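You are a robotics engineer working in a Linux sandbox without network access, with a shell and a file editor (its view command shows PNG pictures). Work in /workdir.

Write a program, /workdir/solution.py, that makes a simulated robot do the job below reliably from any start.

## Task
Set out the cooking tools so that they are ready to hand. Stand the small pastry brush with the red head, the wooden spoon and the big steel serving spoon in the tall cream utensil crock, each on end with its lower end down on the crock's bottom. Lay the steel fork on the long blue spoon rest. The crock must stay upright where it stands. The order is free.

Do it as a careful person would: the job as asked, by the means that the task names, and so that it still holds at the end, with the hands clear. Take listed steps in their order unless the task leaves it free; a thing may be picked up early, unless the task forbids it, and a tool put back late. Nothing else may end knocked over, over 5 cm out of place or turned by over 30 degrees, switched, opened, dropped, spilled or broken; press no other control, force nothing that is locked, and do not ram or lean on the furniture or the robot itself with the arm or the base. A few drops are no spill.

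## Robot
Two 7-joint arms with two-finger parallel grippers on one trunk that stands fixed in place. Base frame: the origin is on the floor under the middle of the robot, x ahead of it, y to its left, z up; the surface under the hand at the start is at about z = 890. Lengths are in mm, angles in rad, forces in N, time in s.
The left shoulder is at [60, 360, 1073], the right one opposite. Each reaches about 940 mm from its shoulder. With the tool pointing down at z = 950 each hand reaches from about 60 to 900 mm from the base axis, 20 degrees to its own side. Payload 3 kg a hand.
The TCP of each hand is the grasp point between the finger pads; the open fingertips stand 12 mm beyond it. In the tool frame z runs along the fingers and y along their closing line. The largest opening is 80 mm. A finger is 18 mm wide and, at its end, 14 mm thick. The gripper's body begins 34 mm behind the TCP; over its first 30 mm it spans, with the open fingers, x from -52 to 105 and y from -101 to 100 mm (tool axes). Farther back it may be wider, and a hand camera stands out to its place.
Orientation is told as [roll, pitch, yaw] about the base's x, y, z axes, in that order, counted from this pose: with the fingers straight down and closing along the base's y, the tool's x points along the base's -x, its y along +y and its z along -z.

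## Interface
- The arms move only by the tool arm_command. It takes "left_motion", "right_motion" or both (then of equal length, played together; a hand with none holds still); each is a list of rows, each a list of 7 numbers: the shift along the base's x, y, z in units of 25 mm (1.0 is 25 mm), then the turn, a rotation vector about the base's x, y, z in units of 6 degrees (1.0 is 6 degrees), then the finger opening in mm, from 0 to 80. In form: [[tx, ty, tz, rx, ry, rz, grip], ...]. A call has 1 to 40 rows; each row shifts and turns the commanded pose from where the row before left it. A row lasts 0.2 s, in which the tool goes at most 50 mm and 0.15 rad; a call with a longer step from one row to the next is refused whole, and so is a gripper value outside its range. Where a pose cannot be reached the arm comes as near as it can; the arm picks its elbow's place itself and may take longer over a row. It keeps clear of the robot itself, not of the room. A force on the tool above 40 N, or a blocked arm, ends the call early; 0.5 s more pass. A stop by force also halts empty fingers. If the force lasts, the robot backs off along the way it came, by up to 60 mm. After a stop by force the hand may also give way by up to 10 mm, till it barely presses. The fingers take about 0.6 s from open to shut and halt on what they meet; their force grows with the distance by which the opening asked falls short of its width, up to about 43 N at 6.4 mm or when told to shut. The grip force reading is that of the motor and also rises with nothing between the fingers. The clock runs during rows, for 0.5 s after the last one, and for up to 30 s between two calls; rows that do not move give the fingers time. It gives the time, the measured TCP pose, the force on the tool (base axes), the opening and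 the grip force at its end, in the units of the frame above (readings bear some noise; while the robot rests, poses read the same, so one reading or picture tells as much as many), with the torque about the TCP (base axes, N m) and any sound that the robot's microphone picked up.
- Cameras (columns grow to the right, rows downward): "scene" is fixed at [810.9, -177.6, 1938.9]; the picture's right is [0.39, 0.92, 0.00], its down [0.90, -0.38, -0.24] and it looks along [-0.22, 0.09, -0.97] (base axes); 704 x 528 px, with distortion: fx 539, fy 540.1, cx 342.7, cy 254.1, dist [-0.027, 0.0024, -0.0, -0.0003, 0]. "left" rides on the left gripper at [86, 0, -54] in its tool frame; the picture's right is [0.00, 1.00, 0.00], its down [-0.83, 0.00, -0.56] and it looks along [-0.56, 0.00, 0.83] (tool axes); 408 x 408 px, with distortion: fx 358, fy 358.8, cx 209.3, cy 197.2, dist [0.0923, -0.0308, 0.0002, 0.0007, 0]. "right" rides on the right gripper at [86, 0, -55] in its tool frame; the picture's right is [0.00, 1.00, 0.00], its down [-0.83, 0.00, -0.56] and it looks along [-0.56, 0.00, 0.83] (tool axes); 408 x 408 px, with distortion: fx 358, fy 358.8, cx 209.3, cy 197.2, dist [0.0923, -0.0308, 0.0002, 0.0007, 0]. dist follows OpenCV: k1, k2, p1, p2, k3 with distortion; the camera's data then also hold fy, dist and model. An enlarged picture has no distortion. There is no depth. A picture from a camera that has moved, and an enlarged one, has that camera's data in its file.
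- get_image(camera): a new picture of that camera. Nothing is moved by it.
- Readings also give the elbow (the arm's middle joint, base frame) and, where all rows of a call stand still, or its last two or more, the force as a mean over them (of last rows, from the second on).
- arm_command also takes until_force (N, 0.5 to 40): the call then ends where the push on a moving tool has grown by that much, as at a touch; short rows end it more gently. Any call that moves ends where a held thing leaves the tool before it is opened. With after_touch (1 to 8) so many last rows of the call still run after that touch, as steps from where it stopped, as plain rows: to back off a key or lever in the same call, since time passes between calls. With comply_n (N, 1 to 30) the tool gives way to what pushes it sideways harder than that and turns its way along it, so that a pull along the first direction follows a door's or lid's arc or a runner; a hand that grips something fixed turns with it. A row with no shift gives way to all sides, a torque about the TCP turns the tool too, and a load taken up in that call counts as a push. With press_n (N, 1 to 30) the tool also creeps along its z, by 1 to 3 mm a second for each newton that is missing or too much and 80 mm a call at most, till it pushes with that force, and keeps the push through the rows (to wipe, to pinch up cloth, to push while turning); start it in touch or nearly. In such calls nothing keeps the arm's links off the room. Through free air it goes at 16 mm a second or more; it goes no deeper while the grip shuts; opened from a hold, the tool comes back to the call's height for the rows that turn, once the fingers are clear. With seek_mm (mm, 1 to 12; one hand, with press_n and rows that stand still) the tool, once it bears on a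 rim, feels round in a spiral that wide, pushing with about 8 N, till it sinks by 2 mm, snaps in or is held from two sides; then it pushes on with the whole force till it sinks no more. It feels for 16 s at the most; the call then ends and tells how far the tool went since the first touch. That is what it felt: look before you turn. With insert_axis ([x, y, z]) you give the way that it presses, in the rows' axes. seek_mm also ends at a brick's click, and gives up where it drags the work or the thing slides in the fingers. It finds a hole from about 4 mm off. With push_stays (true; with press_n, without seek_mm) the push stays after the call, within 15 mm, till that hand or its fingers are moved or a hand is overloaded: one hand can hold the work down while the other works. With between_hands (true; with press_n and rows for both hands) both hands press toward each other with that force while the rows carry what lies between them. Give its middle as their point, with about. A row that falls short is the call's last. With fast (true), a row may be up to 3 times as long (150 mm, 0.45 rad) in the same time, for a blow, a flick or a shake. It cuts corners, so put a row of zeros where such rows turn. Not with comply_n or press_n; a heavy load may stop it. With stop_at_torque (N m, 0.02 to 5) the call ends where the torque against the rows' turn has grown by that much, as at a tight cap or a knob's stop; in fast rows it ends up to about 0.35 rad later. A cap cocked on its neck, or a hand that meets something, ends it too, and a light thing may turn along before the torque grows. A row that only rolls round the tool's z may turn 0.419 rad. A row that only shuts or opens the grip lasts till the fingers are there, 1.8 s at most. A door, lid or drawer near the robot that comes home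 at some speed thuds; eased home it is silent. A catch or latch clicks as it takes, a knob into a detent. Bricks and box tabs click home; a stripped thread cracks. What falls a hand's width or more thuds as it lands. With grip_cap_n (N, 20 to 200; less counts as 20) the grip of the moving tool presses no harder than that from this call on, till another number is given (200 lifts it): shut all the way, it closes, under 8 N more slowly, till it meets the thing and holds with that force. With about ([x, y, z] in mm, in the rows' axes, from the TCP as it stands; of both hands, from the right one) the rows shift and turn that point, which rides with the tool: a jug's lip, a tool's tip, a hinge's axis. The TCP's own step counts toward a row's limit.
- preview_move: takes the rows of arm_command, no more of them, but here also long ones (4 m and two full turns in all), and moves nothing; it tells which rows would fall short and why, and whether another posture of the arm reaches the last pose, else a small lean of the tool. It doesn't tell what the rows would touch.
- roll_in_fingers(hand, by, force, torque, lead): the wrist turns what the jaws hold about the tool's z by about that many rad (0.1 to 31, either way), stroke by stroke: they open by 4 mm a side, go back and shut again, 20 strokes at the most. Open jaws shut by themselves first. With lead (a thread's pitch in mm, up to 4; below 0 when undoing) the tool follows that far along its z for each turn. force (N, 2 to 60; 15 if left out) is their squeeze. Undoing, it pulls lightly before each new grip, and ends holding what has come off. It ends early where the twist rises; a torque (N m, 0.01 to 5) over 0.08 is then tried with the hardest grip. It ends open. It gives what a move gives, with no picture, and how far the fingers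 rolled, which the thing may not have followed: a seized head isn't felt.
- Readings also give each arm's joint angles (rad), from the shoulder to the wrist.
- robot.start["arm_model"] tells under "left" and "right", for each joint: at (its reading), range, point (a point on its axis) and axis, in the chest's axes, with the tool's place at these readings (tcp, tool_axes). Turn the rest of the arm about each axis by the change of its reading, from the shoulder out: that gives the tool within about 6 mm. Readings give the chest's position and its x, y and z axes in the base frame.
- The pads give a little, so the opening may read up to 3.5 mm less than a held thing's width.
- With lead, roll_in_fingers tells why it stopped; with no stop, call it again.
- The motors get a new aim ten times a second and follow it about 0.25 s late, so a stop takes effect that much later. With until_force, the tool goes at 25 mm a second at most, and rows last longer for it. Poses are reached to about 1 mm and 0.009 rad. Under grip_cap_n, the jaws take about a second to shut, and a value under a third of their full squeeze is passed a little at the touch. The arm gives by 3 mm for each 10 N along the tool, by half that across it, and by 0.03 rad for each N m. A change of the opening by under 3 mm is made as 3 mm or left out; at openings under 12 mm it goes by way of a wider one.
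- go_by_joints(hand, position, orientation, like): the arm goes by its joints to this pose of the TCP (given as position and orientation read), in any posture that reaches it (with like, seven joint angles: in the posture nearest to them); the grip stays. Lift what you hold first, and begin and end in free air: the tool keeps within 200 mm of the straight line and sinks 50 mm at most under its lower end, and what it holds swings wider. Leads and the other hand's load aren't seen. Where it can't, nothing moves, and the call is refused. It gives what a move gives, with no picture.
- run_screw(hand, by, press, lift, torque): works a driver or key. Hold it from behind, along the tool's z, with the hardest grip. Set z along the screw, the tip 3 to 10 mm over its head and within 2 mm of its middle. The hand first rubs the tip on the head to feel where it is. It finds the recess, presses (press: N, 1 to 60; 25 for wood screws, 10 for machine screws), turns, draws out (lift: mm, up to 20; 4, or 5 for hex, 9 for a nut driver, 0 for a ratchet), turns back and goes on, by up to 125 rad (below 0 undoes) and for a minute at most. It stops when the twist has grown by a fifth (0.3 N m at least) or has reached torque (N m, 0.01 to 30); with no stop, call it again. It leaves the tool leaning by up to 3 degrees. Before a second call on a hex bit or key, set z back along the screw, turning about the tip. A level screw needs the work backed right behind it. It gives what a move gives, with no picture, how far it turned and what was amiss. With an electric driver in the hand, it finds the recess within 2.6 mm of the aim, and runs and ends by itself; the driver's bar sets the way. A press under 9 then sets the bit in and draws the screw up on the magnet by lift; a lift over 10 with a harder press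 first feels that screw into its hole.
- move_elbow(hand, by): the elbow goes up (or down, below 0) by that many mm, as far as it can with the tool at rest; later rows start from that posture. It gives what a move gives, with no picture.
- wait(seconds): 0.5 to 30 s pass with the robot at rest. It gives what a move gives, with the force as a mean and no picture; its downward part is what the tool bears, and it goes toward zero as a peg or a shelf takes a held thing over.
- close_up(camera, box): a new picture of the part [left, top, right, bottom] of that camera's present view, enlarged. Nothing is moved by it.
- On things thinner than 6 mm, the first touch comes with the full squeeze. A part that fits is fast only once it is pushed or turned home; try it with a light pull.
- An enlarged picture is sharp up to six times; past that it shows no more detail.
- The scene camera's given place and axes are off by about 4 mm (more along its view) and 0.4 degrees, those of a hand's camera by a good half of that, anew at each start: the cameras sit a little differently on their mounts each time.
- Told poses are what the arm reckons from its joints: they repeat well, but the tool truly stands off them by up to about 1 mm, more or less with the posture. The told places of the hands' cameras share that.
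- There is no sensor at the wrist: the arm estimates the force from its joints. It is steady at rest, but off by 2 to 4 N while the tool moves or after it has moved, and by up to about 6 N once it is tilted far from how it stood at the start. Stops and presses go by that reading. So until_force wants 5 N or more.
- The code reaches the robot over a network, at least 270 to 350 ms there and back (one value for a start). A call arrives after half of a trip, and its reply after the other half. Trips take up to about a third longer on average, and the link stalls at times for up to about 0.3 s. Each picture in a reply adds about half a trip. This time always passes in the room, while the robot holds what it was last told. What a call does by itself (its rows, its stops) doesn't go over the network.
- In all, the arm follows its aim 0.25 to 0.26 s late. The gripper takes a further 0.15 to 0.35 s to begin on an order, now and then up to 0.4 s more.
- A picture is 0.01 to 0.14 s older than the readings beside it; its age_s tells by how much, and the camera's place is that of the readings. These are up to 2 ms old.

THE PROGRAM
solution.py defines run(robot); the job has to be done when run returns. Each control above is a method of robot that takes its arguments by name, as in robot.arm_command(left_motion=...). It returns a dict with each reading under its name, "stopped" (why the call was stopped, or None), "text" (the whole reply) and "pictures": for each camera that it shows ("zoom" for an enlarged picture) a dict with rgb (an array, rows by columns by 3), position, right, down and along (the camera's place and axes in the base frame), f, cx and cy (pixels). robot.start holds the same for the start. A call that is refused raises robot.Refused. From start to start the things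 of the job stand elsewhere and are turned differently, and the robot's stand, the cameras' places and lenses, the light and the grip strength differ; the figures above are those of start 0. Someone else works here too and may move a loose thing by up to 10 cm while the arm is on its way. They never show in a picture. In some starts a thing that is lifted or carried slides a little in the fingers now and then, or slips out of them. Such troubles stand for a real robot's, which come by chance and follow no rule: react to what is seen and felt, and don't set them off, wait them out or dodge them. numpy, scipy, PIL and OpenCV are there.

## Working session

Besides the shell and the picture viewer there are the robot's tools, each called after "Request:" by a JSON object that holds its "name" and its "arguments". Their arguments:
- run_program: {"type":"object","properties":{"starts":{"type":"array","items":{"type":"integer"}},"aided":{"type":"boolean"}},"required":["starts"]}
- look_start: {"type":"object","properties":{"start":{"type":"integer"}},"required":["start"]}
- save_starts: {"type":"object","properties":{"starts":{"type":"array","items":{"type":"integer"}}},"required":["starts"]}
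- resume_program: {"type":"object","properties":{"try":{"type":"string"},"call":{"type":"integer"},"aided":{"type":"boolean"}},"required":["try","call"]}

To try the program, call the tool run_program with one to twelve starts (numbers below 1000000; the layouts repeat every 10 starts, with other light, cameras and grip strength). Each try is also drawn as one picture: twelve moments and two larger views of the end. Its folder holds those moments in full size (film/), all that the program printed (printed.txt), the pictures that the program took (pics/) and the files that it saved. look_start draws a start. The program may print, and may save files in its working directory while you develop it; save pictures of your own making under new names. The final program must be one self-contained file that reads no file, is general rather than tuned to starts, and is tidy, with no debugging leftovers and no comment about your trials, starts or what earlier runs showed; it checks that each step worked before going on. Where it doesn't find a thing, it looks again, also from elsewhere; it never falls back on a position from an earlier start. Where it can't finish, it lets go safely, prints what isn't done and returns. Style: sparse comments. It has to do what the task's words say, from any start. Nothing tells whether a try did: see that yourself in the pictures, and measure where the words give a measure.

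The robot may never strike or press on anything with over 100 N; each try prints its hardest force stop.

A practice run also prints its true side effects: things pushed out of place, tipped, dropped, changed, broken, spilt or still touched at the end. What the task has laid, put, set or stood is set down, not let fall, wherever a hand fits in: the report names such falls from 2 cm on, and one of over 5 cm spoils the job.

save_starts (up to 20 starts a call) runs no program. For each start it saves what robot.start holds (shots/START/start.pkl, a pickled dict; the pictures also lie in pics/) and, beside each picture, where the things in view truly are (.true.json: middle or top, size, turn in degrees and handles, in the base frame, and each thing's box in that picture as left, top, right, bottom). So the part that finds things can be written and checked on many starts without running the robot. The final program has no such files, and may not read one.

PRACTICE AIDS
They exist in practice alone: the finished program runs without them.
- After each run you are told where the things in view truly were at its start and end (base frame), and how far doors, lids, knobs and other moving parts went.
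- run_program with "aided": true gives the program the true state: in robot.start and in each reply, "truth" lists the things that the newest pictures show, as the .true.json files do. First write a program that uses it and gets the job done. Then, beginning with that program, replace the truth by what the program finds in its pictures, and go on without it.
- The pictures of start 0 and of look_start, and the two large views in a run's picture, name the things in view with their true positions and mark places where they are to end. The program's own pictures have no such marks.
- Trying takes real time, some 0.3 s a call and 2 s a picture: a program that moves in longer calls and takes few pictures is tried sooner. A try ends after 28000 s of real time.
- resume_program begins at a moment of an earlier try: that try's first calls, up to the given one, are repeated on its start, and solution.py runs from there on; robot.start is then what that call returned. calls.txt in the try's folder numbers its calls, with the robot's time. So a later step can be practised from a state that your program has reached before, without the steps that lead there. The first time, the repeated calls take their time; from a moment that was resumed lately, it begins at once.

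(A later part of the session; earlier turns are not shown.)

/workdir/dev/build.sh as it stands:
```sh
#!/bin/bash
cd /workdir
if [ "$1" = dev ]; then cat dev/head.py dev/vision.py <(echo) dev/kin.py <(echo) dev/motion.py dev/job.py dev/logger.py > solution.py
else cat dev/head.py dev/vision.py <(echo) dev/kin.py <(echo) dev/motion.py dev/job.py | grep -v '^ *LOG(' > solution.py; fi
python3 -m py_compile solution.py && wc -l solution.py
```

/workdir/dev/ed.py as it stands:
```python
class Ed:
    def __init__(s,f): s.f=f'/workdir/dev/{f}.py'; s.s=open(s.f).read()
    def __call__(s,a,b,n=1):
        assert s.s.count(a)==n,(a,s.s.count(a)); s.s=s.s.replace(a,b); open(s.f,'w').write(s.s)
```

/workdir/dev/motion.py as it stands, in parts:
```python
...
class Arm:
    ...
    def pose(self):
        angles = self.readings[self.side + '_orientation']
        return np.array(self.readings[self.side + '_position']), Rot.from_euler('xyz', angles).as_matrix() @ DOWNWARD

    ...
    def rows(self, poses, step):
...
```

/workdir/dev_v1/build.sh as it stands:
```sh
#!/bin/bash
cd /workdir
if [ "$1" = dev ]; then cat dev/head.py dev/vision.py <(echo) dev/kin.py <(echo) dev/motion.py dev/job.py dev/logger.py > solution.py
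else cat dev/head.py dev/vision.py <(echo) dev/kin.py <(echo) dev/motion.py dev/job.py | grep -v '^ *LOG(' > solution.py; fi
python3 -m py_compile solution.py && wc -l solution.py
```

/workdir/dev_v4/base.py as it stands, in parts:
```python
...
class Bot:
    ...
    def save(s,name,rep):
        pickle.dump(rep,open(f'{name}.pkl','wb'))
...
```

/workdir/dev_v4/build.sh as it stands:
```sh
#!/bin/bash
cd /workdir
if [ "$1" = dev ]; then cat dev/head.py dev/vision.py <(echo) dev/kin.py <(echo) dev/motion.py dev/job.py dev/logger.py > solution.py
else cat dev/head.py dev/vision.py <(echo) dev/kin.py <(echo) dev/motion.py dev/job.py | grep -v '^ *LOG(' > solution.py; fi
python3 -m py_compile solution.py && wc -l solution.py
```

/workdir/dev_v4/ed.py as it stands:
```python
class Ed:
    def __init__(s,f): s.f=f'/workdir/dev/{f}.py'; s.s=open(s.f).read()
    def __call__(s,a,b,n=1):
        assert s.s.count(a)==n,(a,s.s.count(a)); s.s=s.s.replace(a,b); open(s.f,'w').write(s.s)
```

Request:
{"name": "run_program", "arguments": {"starts": [100,101,102,103,104,105,106,107,108,109], "aided": false}}

```text
start 100: the program ran to its end; ended at 262 s after 137 calls; force stops 0; side effects: none; picture: runs/015_start100/film.png
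truly, at the start (base frame, mm): pastry brush middle [568.0, 36.0, 896.0], turned -179.0 degrees; crock top [770.0, 40.0, 900.0], turned -90.0 degrees; wooden spoon middle [624.0, -176.0, 898.0], turned 93.0 degrees; serving spoon middle [499.0, 346.0, 901.0], turned 90.0 degrees; fork middle [465.0, -124.0, 901.0], turned -140.0 degrees; spoon rest middle [821.0, -148.0, 904.0], turned -123.0 degrees; courgette slice middle [775.0, 275.0, 902.0], turned -90.0 degrees; courgette slice middle [782.0, 262.0, 906.0], turned -90.0 degrees; courgette slice middle [789.0, 250.0, 906.0], turned -90.0 degrees; courgette slice middle [776.0, 344.0, 906.0], turned -90.0 degrees; courgette slice middle [772.0, 357.0, 905.0], turned -90.0 degrees; courgette slice middle [769.0, 371.0, 905.0], turned -90.0 degrees; courgette slice middle [795.0, 237.0, 906.0], turned -90.0 degrees; courgette slice middle [765.0, 385.0, 902.0], turned -90.0 degrees; plastic board middle [800.0, 290.0, 895.0], turned -88.0 degrees; utensil crock middle [770.0, 40.0, 970.0], turned -90.0 degrees
truly, at the end (base frame, mm): pastry brush middle [778.0, 41.0, 989.0], turned -1.0 degrees; crock top [770.0, 40.0, 900.0], turned -90.0 degrees; wooden spoon middle [796.0, 66.0, 1023.0], turned 0.0 degrees; serving spoon middle [790.0, 14.0, 1015.0], turned -8.0 degrees; fork middle [818.0, -149.0, 911.0], turned -126.0 degrees; spoon rest middle [821.0, -148.0, 904.0], turned -123.0 degrees
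truly, parts that move: kitchen scale tare button slides from 0 (shut) to 2 (open) mm: -0 at the start, -0 to -0 on the way, -0 at the end

start 101: the program ran to its end; ended at 359 s after 174 calls; force stops 0; side effects: none; picture: runs/015_start101/film.png
truly, at the start (base frame, mm): pastry brush middle [420.0, 253.0, 896.0], turned 102.0 degrees; crock top [884.0, -9.0, 900.0], turned -116.0 degrees; wooden spoon middle [487.0, 25.0, 898.0], turned -179.0 degrees; serving spoon middle [576.0, 225.0, 901.0], turned -82.0 degrees; fork middle [474.0, -183.0, 901.0], turned -135.0 degrees; spoon rest middle [677.0, -114.0, 904.0], turned -142.0 degrees; courgette slice middle [775.0, 275.0, 902.0], turned -90.0 degrees; courgette slice middle [782.0, 262.0, 906.0], turned -90.0 degrees; courgette slice middle [776.0, 344.0, 906.0], turned -90.0 degrees; courgette slice middle [772.0, 357.0, 905.0], turned -90.0 degrees; courgette slice middle [769.0, 371.0, 905.0], turned -90.0 degrees; courgette slice middle [789.0, 250.0, 906.0], turned -90.0 degrees; courgette slice middle [765.0, 385.0, 902.0], turned -90.0 degrees; courgette slice middle [795.0, 237.0, 906.0], turned -90.0 degrees; plastic board middle [800.0, 290.0, 895.0], turned -88.0 degrees; courgette slice middle [841.0, 307.0, 906.0], turned -89.0 degrees
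truly, at the end (base frame, mm): pastry brush middle [897.0, -20.0, 993.0], turned -6.0 degrees; crock top [884.0, -9.0, 900.0], turned -116.0 degrees; wooden spoon middle [911.0, 0.0, 1018.0], turned 4.0 degrees; serving spoon middle [896.0, -32.0, 1023.0], turned 3.0 degrees; fork middle [675.0, -115.0, 911.0], turned -143.0 degrees; spoon rest middle [677.0, -114.0, 904.0], turned -142.0 degrees
truly, parts that move: kitchen scale tare button slides from 0 (shut) to 2 (open) mm: -0 at the start, -0 to -0 on the way, -0 at the end
pastry brush - it has been moved
wooden spoon - it slipped out of the fingers
serving spoon - it slipped out of the fingers

start 102: the program ran to its end; ended at 243 s after 116 calls; force stops 0; side effects: none; picture: runs/015_start102/film.png
truly, at the start (base frame, mm): pastry brush middle [572.0, 224.0, 896.0], turned -97.0 degrees; wooden spoon middle [550.0, -50.0, 898.0], turned 0.0 degrees; serving spoon middle [436.0, 125.0, 901.0], turned 89.0 degrees; fork middle [429.0, -209.0, 901.0], turned -120.0 degrees; spoon rest middle [664.0, -200.0, 904.0], turned -88.0 degrees; courgette slice middle [775.0, 275.0, 902.0], turned -90.0 degrees; courgette slice middle [782.0, 262.0, 906.0], turned -90.0 degrees; courgette slice middle [789.0, 250.0, 906.0], turned -90.0 degrees; courgette slice middle [795.0, 237.0, 906.0], turned -90.0 degrees; courgette slice middle [776.0, 344.0, 906.0], turned -90.0 degrees; courgette slice middle [772.0, 357.0, 905.0], turned -90.0 degrees; courgette slice middle [769.0, 371.0, 905.0], turned -90.0 degrees; plastic board middle [800.0, 290.0, 895.0], turned -88.0 degrees; courgette slice middle [765.0, 385.0, 902.0], turned -90.0 degrees; courgette slice middle [841.0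, 307.0, 906.0], turned -89.0 degrees; courgette slice middle [842.0, 321.0, 906.0], turned -90.0 degrees
truly, at the end (base frame, mm): pastry brush middle [884.0, -11.0, 989.0], turned -12.0 degrees; wooden spoon middle [910.0, 11.0, 1023.0], turned -14.0 degrees; serving spoon middle [892.0, -34.0, 1021.0], turned 0.0 degrees; fork middle [658.0, -203.0, 911.0], turned -87.0 degrees; spoon rest middle [664.0, -200.0, 904.0], turned -88.0 degrees
truly, parts that move: kitchen scale tare button slides from 0 (shut) to 2 (open) mm: -0 at the start, -0 to -0 on the way, -0 at the end

start 103: the program ran to its end; ended at 257 s after 119 calls; force stops 0; side effects: none; picture: runs/015_start103/film.png
truly, at the start (base frame, mm): pastry brush middle [572.0, 33.0, 896.0], turned -7.0 degrees; crock top [807.0, 45.0, 900.0], turned -81.0 degrees; wooden spoon middle [550.0, -50.0, 898.0], turned 0.0 degrees; serving spoon middle [521.0, 291.0, 901.0], turned 46.0 degrees; fork middle [604.0, -224.0, 901.0], turned 161.0 degrees; spoon rest middle [777.0, -146.0, 904.0], turned -81.0 degrees; courgette slice middle [776.0, 344.0, 906.0], turned -90.0 degrees; courgette slice middle [772.0, 357.0, 905.0], turned -90.0 degrees; courgette slice middle [769.0, 371.0, 905.0], turned -90.0 degrees; courgette slice middle [775.0, 275.0, 902.0], turned -90.0 degrees; courgette slice middle [765.0, 385.0, 902.0], turned -90.0 degrees; courgette slice middle [782.0, 262.0, 906.0], turned -90.0 degrees; courgette slice middle [789.0, 250.0, 906.0], turned -90.0 degrees; courgette slice middle [795.0, 237.0, 906.0], turned -90.0 degrees; plastic board middle [800.0, 290.0, 895.0], turned -88.0 degrees; utensil crock middle [807.0, 45.0, 970.0], turned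 -81.0 degrees
truly, at the end (base frame, mm): pastry brush middle [824.0, 47.0, 992.0], turned -179.0 degrees; wooden spoon middle [827.0, 70.0, 1021.0], turned 15.0 degrees; serving spoon middle [833.0, 24.0, 1010.0], turned -11.0 degrees; fork middle [771.0, -146.0, 910.0], turned -82.0 degrees; spoon rest middle [777.0, -146.0, 904.0], turned -81.0 degrees
truly, parts that move: kitchen scale tare button slides from 0 (shut) to 2 (open) mm: -0 at the start, -0 to -0 on the way, -0 at the end

start 104: the program ran to its end; ended at 307 s after 140 calls; force stops 0; side effects: none; picture: runs/015_start104/film.png
truly, at the start (base frame, mm): pastry brush middle [414.0, 158.0, 896.0], turned -139.0 degrees; wooden spoon middle [567.0, -42.0, 898.0], turned 178.0 degrees; serving spoon middle [384.0, 393.0, 901.0], turned 109.0 degrees; fork middle [510.0, -184.0, 901.0], turned 177.0 degrees; spoon rest middle [758.0, -165.0, 904.0], turned -159.0 degrees; courgette slice middle [732.0, 312.0, 906.0], turned -90.0 degrees; courgette slice middle [739.0, 300.0, 906.0], turned -90.0 degrees; courgette slice middle [746.0, 287.0, 906.0], turned -90.0 degrees; courgette slice middle [725.0, 325.0, 902.0], turned -90.0 degrees; plastic board middle [750.0, 340.0, 895.0], turned -88.0 degrees; courgette slice middle [726.0, 394.0, 906.0], turned -90.0 degrees; courgette slice middle [722.0, 407.0, 905.0], turned -90.0 degrees; courgette slice middle [719.0, 421.0, 905.0], turned -90.0 degrees; courgette slice middle [791.0, 357.0, 906.0], turned -89.0 degrees; courgette slice middle [792.0, 371.0, 906.0], turned -90.0 degrees; courgette slice middle [715.0, 435.0, 902.0], turned -90.0 degrees
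truly, at the end (base frame, mm): pastry brush middle [816.0, 15.0, 990.0], turned 1.0 degrees; wooden spoon middle [836.0, 43.0, 1023.0], turned -3.0 degrees; serving spoon middle [829.0, -13.0, 1015.0], turned -7.0 degrees; fork middle [746.0, -166.0, 912.0], turned -160.0 degrees; spoon rest middle [758.0, -165.0, 904.0], turned -159.0 degrees
truly, parts that move: kitchen scale tare button slides from 0 (shut) to 2 (open) mm: -0 at the start, -0 to -0 on the way, -0 at the end
pastry brush - the left arm was stopped on its way

start 105: the program ran to its end; ended at 270 s after 133 calls; force stops 0; side effects: none; picture: runs/015_start105/film.png
truly, at the start (base frame, mm): pastry brush middle [477.0, 249.0, 896.0], turned -164.0 degrees; crock top [770.0, 90.0, 900.0], turned -90.0 degrees; wooden spoon middle [550.0, 0.0, 898.0], turned 0.0 degrees; serving spoon middle [546.0, 437.0, 901.0], turned 122.0 degrees; fork middle [435.0, -134.0, 901.0], turned -115.0 degrees; spoon rest middle [850.0, -71.0, 904.0], turned -4.0 degrees; utensil crock middle [770.0, 90.0, 970.0], turned -90.0 degrees; courgette slice middle [775.0, 325.0, 902.0], turned -90.0 degrees; courgette slice middle [776.0, 394.0, 906.0], turned -90.0 degrees; courgette slice middle [772.0, 408.0, 905.0], turned -90.0 degrees; courgette slice middle [768.0, 421.0, 905.0], turned -90.0 degrees; courgette slice middle [782.0, 313.0, 906.0], turned -90.0 degrees; courgette slice middle [765.0, 435.0, 902.0], turned -90.0 degrees; courgette slice middle [789.0, 300.0, 906.0], turned -90.0 degrees; courgette slice middle [795.0, 287.0, 906.0], turned -90.0 degrees; plastic board middle [800.0, 340.0, 895.0], turned -88.0 degrees
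truly, at the end (base frame, mm): pastry brush middle [780.0, 90.0, 990.0], turned 2.0 degrees; wooden spoon middle [796.0, 118.0, 1024.0], turned -3.0 degrees; serving spoon middle [790.0, 63.0, 1014.0], turned -11.0 degrees; fork middle [852.0, -72.0, 911.0], turned -2.0 degrees; spoon rest middle [850.0, -71.0, 904.0], turned -4.0 degrees
truly, parts that move: kitchen scale tare button slides from 0 (shut) to 2 (open) mm: -0 at the start, -0 to -0 on the way, -0 at the end
pastry brush - it has been moved

start 106: the program ran to its end; ended at 279 s after 134 calls; force stops 0; side effects: none; picture: runs/015_start106/film.png
truly, at the start (base frame, mm): pastry brush middle [501.0, 78.0, 896.0], turned 18.0 degrees; crock top [720.0, -10.0, 900.0], turned -90.0 degrees; wooden spoon middle [500.0, -100.0, 898.0], turned 0.0 degrees; serving spoon middle [493.0, 248.0, 901.0], turned -25.0 degrees; fork middle [524.0, -259.0, 901.0], turned 164.0 degrees; spoon rest middle [800.0, -170.0, 904.0], turned -159.0 degrees; courgette slice middle [732.0, 212.0, 906.0], turned -90.0 degrees; courgette slice middle [725.0, 225.0, 902.0], turned -90.0 degrees; courgette slice middle [739.0, 200.0, 906.0], turned -90.0 degrees; courgette slice middle [745.0, 187.0, 906.0], turned -90.0 degrees; courgette slice middle [726.0, 294.0, 906.0], turned -90.0 degrees; courgette slice middle [722.0, 307.0, 905.0], turned -90.0 degrees; courgette slice middle [719.0, 321.0, 905.0], turned -90.0 degrees; plastic board middle [750.0, 240.0, 895.0], turned -88.0 degrees; courgette slice middle [715.0, 335.0, 902.0], turned -90.0 degrees; courgette slice middle [791.0, 257.0, 906.0], turned -89.0 degrees
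truly, at the end (base frame, mm): pastry brush middle [726.0, -10.0, 989.0], turned 0.0 degrees; wooden spoon middle [746.0, 16.0, 1023.0], turned 0.0 degrees; serving spoon middle [741.0, -38.0, 1016.0], turned -8.0 degrees; fork middle [800.0, -169.0, 911.0], turned -160.0 degrees; spoon rest middle [800.0, -170.0, 904.0], turned -159.0 degrees
truly, parts that move: kitchen scale tare button slides from 0 (shut) to 2 (open) mm: -0 at the start, -0 to -0 on the way, -0 at the end
pastry brush - it has been moved

start 107: the program ran to its end; ended at 271 s after 142 calls; force stops 0; side effects: none; picture: runs/015_start107/film.png
truly, at the start (base frame, mm): pastry brush middle [383.0, 73.0, 896.0], turned 108.0 degrees; crock top [837.0, -53.0, 900.0], turned 179.0 degrees; wooden spoon middle [569.0, -82.0, 898.0], turned 90.0 degrees; serving spoon middle [390.0, 355.0, 901.0], turned 69.0 degrees; fork middle [426.0, -194.0, 901.0], turned 26.0 degrees; spoon rest middle [769.0, -203.0, 904.0], turned -173.0 degrees; courgette slice middle [732.0, 263.0, 906.0], turned -90.0 degrees; courgette slice middle [739.0, 250.0, 906.0], turned -90.0 degrees; courgette slice middle [745.0, 237.0, 906.0], turned -90.0 degrees; courgette slice middle [725.0, 275.0, 902.0], turned -90.0 degrees; courgette slice middle [726.0, 344.0, 906.0], turned -90.0 degrees; plastic board middle [750.0, 290.0, 895.0], turned -88.0 degrees; courgette slice middle [722.0, 358.0, 905.0], turned -90.0 degrees; courgette slice middle [718.0, 371.0, 905.0], turned -90.0 degrees; courgette slice middle [715.0, 385.0, 902.0], turned -90.0 degrees; courgette slice middle [791.0, 307.0, 906.0], turned -89.0 degrees
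truly, at the end (base frame, mm): pastry brush middle [853.0, -51.0, 993.0], turned -1.0 degrees; crock top [837.0, -53.0, 900.0], turned 179.0 degrees; wooden spoon middle [861.0, -27.0, 1022.0], turned 3.0 degrees; serving spoon middle [860.0, -74.0, 1009.0], turned -17.0 degrees; fork middle [765.0, -200.0, 911.0], turned -175.0 degrees; spoon rest middle [769.0, -203.0, 904.0], turned -173.0 degrees; courgette slice middle [672.0, 621.0, 932.0], turned 167.0 degrees; whisk middle [470.0, 950.0, 917.0], turned 0.0 degrees
truly, parts that move: kitchen scale tare button slides from 0 (shut) to 2 (open) mm: -0 at the start, -0 to -0 on the way, -0 at the end
fork - it has been moved

start 108: the program ran to its end; ended at 271 s after 122 calls; force stops 0; side effects: none; picture: runs/015_start108/film.png
truly, at the start (base frame, mm): pastry brush middle [501.0, 84.0, 896.0], turned -103.0 degrees; crock top [825.0, -43.0, 900.0], turned 123.0 degrees; wooden spoon middle [550.0, -100.0, 898.0], turned 0.0 degrees; serving spoon middle [501.0, 282.0, 901.0], turned 16.0 degrees; fork middle [501.0, -274.0, 901.0], turned 20.0 degrees; spoon rest middle [813.0, -244.0, 904.0], turned 87.0 degrees; utensil crock middle [825.0, -43.0, 970.0], turned 123.0 degrees; courgette slice middle [782.0, 212.0, 906.0], turned -90.0 degrees; courgette slice middle [775.0, 225.0, 902.0], turned -90.0 degrees; courgette slice middle [789.0, 200.0, 906.0], turned -90.0 degrees; courgette slice middle [795.0, 187.0, 906.0], turned -90.0 degrees; courgette slice middle [776.0, 294.0, 906.0], turned -90.0 degrees; plastic board middle [800.0, 240.0, 895.0], turned -88.0 degrees; courgette slice middle [772.0, 307.0, 905.0], turned -90.0 degrees; courgette slice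 middle [769.0, 321.0, 905.0], turned -90.0 degrees; courgette slice middle [765.0, 335.0, 902.0], turned -90.0 degrees
truly, at the end (base frame, mm): pastry brush middle [837.0, -48.0, 992.0], turned -15.0 degrees; wooden spoon middle [853.0, -30.0, 1020.0], turned -2.0 degrees; serving spoon middle [835.0, -76.0, 1013.0], turned -30.0 degrees; fork middle [804.0, -239.0, 911.0], turned 86.0 degrees; spoon rest middle [808.0, -244.0, 904.0], turned 88.0 degrees
truly, parts that move: kitchen scale tare button slides from 0 (shut) to 2 (open) mm: -0 at the start, -0 to -0 on the way, -0 at the end

start 109: the program ran to its end; ended at 261 s after 123 calls; force stops 0; side effects: none; picture: runs/015_start109/film.png
truly, at the start (base frame, mm): pastry brush middle [633.0, 155.0, 896.0], turned -77.0 degrees; crock top [790.0, 95.0, 900.0], turned -14.0 degrees; wooden spoon middle [610.0, -106.0, 898.0], turned -5.0 degrees; serving spoon middle [480.0, 219.0, 901.0], turned -121.0 degrees; fork middle [544.0, -185.0, 901.0], turned 172.0 degrees; spoon rest middle [877.0, -58.0, 904.0], turned -5.0 degrees; courgette slice middle [775.0, 325.0, 902.0], turned -90.0 degrees; courgette slice middle [782.0, 312.0, 906.0], turned -90.0 degrees; courgette slice middle [776.0, 394.0, 906.0], turned -90.0 degrees; courgette slice middle [772.0, 407.0, 905.0], turned -90.0 degrees; courgette slice middle [789.0, 300.0, 906.0], turned -90.0 degrees; courgette slice middle [769.0, 421.0, 905.0], turned -90.0 degrees; courgette slice middle [765.0, 435.0, 902.0], turned -90.0 degrees; courgette slice middle [796.0, 287.0, 906.0], turned -90.0 degrees; plastic board middle [800.0, 340.0, 895.0], turned -88.0 degrees; courgette slice middle [841.0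, 357.0, 906.0], turned -89.0 degrees
truly, at the end (base frame, mm): pastry brush middle [808.0, 95.0, 993.0], turned -178.0 degrees; wooden spoon middle [811.0, 115.0, 1019.0], turned 20.0 degrees; serving spoon middle [816.0, 69.0, 1013.0], turned -6.0 degrees; fork middle [878.0, -59.0, 912.0], turned 3.0 degrees; spoon rest middle [877.0, -58.0, 904.0], turned -5.0 degrees
truly, parts that move: kitchen scale tare button slides from 0 (shut) to 2 (open) mm: -0 at the start, -0 to -0 on the way, -0 at the end
```

```bash
cd /workdir; ls runs/015_start104 runs/015_start104/film | head -40; python3 -c "
from PIL import Image; print(Image.open('runs/015_start104/film.png').size)"; grep -n -i 'stop\|refus\|block' runs/015_start104/calls.txt | cut -c1-300 | head; sed -n 35,70p runs/015_start104/calls.txt | cut -c1-220
```

```text
runs/015_start104:
calls.txt
film
film.png
pics
printed.txt
solution.py

runs/015_start104/film:
00_0s.png
01_23s.png
02_39s.png
03_59s.png
04_79s.png
05_101s.png
06_129s.png
07_157s.png
08_187s.png
09_220s.png
10_260s.png
11_307s.png
(1280, 1000)
35 76.5 s arm_command
36 78.5 s arm_command
37 80.6 s arm_command
38 83.0 s arm_command
39 85.1 s go_by_joints
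40 85.6 s get_image
41 93.7 s go_by_joints
42 98.1 s go_by_joints
43 98.6 s get_image
44 101.0 s go_by_joints
45 104.6 s arm_command
46 105.1 s get_image
47 107.6 s arm_command
48 109.9 s arm_command
49 112.3 s arm_command
50 114.7 s arm_command
51 115.2 s close_up
52 118.1 s go_by_joints
53 120.6 s go_by_joints
54 122.7 s arm_command
55 126.5 s go_by_joints
56 126.8 s close_up
57 127.5 s close_up
58 128.1 s close_up
59 128.7 s close_up
60 129.2 s close_up
61 129.8 s close_up
62 140.4 s go_by_joints
63 140.8 s get_image
64 143.9 s go_by_joints
65 147.4 s arm_command
66 147.9 s get_image
67 150.4 s arm_command
68 152.7 s arm_command
69 154.5 s arm_command
70 156.8 s arm_command
```

View /workdir/runs/015_start104/film.png

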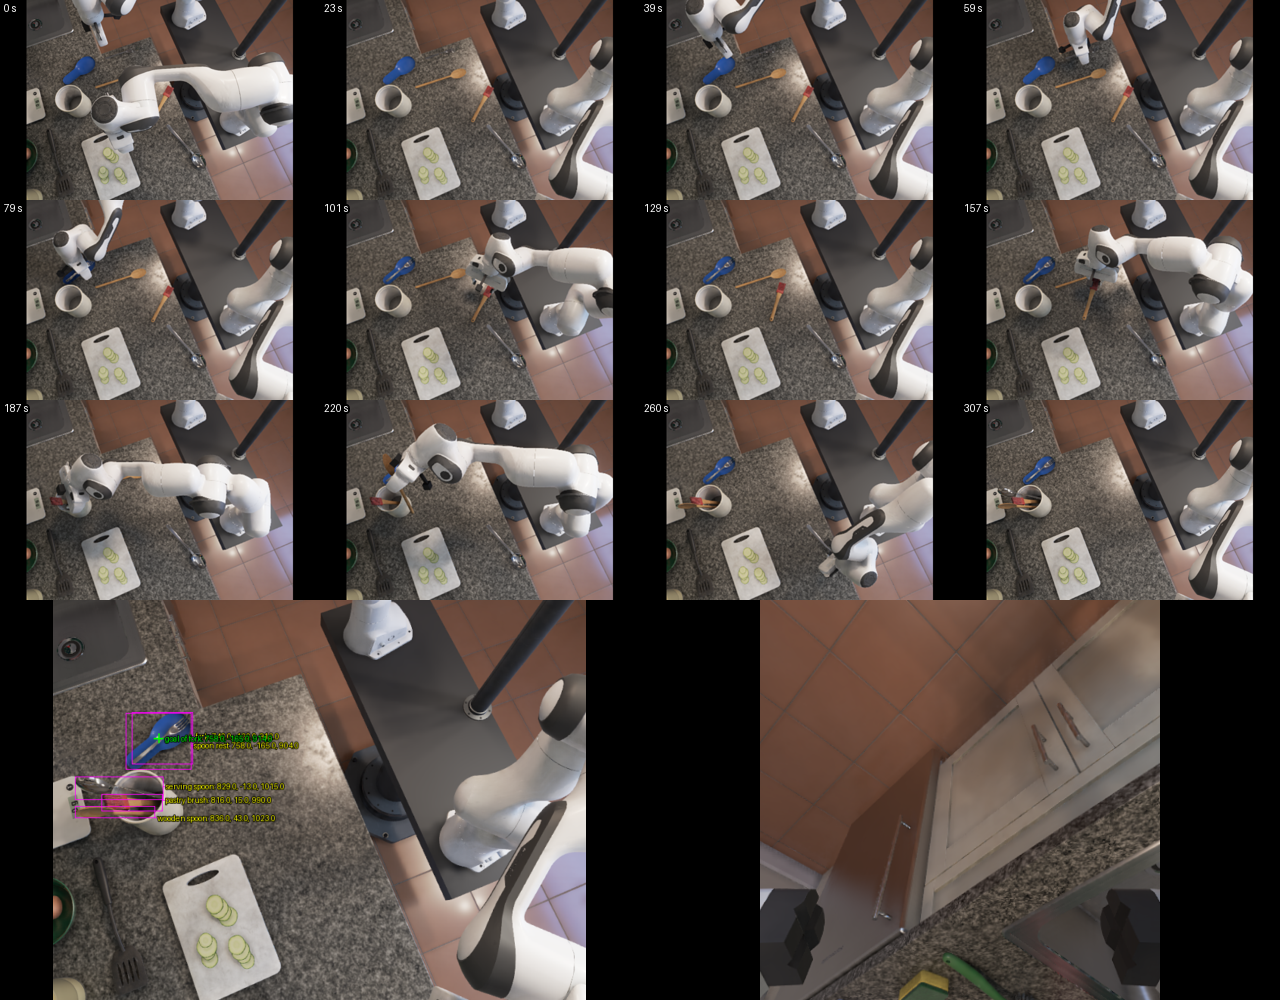

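```bash
cd /workdir && cp solution.py final_v1.py && cat > solution.py <<'EOF'
def run(robot):
    s = robot.start
    print(s['stopped'], s['left_grip_width'], s['left_gripper_force'], s['left_position'], s['left_wrist_force'])
    print([l for l in s['text'].split('\n') if not l.startswith(('left_', 'right_', 'chest', 'clock'))])
    r = robot.wait(seconds=1)
    print(r['left_grip_width'], r['left_gripper_force'])
EOF
```

```text
(no output)
```

Request:
{"name": "resume_program", "arguments": {"try": "runs/015_start104", "call": 52}}

```text
start 104: the program ran to its end; ended at 120 s after 1 calls; force stops 0; side effects: none; picture: runs/016_start104/film.png
truly, at the start (base frame, mm): pastry brush middle [414.0, 158.0, 896.0], turned -139.0 degrees; wooden spoon middle [567.0, -42.0, 898.0], turned 178.0 degrees; serving spoon middle [384.0, 393.0, 901.0], turned 109.0 degrees; fork middle [510.0, -184.0, 901.0], turned 177.0 degrees; spoon rest middle [758.0, -165.0, 904.0], turned -159.0 degrees; courgette slice middle [732.0, 312.0, 906.0], turned -90.0 degrees; courgette slice middle [739.0, 300.0, 906.0], turned -90.0 degrees; courgette slice middle [746.0, 287.0, 906.0], turned -90.0 degrees; courgette slice middle [725.0, 325.0, 902.0], turned -90.0 degrees; plastic board middle [750.0, 340.0, 895.0], turned -88.0 degrees; courgette slice middle [726.0, 394.0, 906.0], turned -90.0 degrees; courgette slice middle [722.0, 407.0, 905.0], turned -90.0 degrees; courgette slice middle [719.0, 421.0, 905.0], turned -90.0 degrees; courgette slice middle [791.0, 357.0, 906.0], turned -89.0 degrees; courgette slice middle [792.0, 371.0, 906.0], turned -90.0 degrees; courgette slice middle [715.0, 435.0, 902.0], turned -90.0 degrees
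truly, at the end (base frame, mm): pastry brush middle [527.0, 100.0, 896.0], turned -127.0 degrees; wooden spoon middle [567.0, -42.0, 898.0], turned 178.0 degrees; serving spoon middle [384.0, 393.0, 901.0], turned 109.0 degrees; fork middle [746.0, -166.0, 912.0], turned -160.0 degrees; spoon rest middle [758.0, -165.0, 904.0], turned -159.0 degrees; utensil crock middle [808.0, 18.0, 970.0], turned 30.0 degrees; courgette slice middle [746.0, 287.0, 906.0], turned -90.0 degrees; courgette slice middle [739.0, 300.0, 906.0], turned -90.0 degrees; courgette slice middle [732.0, 312.0, 906.0], turned -90.0 degrees; courgette slice middle [725.0, 325.0, 902.0], turned -90.0 degrees; plastic board middle [750.0, 340.0, 895.0], turned -88.0 degrees
truly, parts that move: kitchen scale tare button slides from 0 (shut) to 2 (open) mm: -0 at the start, -0 to -0 on the way, -0 at the end
stopped (left hand): the held thing left the tool; the commanded pose is now the measured one 13.1 0.0 [480.6, 49.1, 1063.5] [0.2, 1.8, -1.0]
['stopped (left hand): the held thing left the tool; the commanded pose is now the measured one']
0.0 20.5
```

```bash
cd /workdir && cp final_v1.py solution.py && cat > /tmp/e.py <<'EOF'
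exec(open('/workdir/dev/ed.py').read())
m=Ed('motion')
m("""    def glide(self, *poses, step=25., touch=None):
""","""    def stopped(self, reply):
        \"\"\"Take in the readings of a move; after a stop, jaws that have lost their load need a moment to shut.\"\"\"
        self.readings.update(reply)
        if reply['stopped']:
            if self.grasp:
                self.readings.update(self.robot.wait(seconds=.5))
            self.aim = self.pose()
        return bool(reply['stopped'])

    def glide(self, *poses, step=25., touch=None):
""")
m("""            reply = self.robot.arm_command(**{self.side + '_motion': rows[i:i + 40]}, **options)
            self.readings.update(reply)
            if reply['stopped']:
                self.aim = self.pose()
                return False
""","""            if self.stopped(self.robot.arm_command(**{self.side + '_motion': rows[i:i + 40]}, **options)):
                return False
""")
m("""        self.readings.update(reply)
        self.aim = self.pose() if reply['stopped'] else (p, R)
        return not reply['stopped']
""","""        self.aim = p, R
        return not self.stopped(reply)
""")
EOF
python3 /tmp/e.py && dev/build.sh && diff final_v1.py solution.py; md5sum solution.py
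python3 - <<'EOF'
from PIL import Image, ImageDraw
import glob
dirs=sorted(glob.glob('/workdir/runs/015_start*'))
sheet=Image.new('RGB',(5*330,2*330))
for i,d in enumerate(dirs):
    im=Image.open(sorted(glob.glob(d+'/film/*.png'))[-1]).convert('RGB')
    print(d,im.size)
    w,h=im.size
    sheet.paste(im.resize((330,int(330*h/w))),((i%5)*330,(i//5)*330))
    ImageDraw.Draw(sheet).text(((i%5)*330+4,(i//5)*330+4),d[-3:],fill='yellow')
sheet.save('/tmp/ends.png')
EOF
```

```text
1220 solution.py
530a531,539
>     def stopped(self, reply):
>         """Take in the readings of a move; after a stop, jaws that have lost their load need a moment to shut."""
>         self.readings.update(reply)
>         if reply['stopped']:
>             if self.grasp:
>                 self.readings.update(self.robot.wait(seconds=.5))
>             self.aim = self.pose()
>         return bool(reply['stopped'])
> 
536,539c545
<             reply = self.robot.arm_command(**{self.side + '_motion': rows[i:i + 40]}, **options)
<             self.readings.update(reply)
<             if reply['stopped']:
<                 self.aim = self.pose()
---
>             if self.stopped(self.robot.arm_command(**{self.side + '_motion': rows[i:i + 40]}, **options)):
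562,564c568,569
<         self.readings.update(reply)
<         self.aim = self.pose() if reply['stopped'] else (p, R)
<         return not reply['stopped']
---
>         self.aim = p, R
>         return not self.stopped(reply)
874e9404719bea882ac0ff99308743a2  solution.py
/workdir/runs/015_start100 (640, 400)
/workdir/runs/015_start101 (640, 400)
/workdir/runs/015_start102 (640, 400)
/workdir/runs/015_start103 (640, 400)
/workdir/runs/015_start104 (640, 400)
/workdir/runs/015_start105 (640, 400)
/workdir/runs/015_start106 (640, 400)
/workdir/runs/015_start107 (640, 400)
/workdir/runs/015_start108 (640, 400)
/workdir/runs/015_start109 (640, 400)
```

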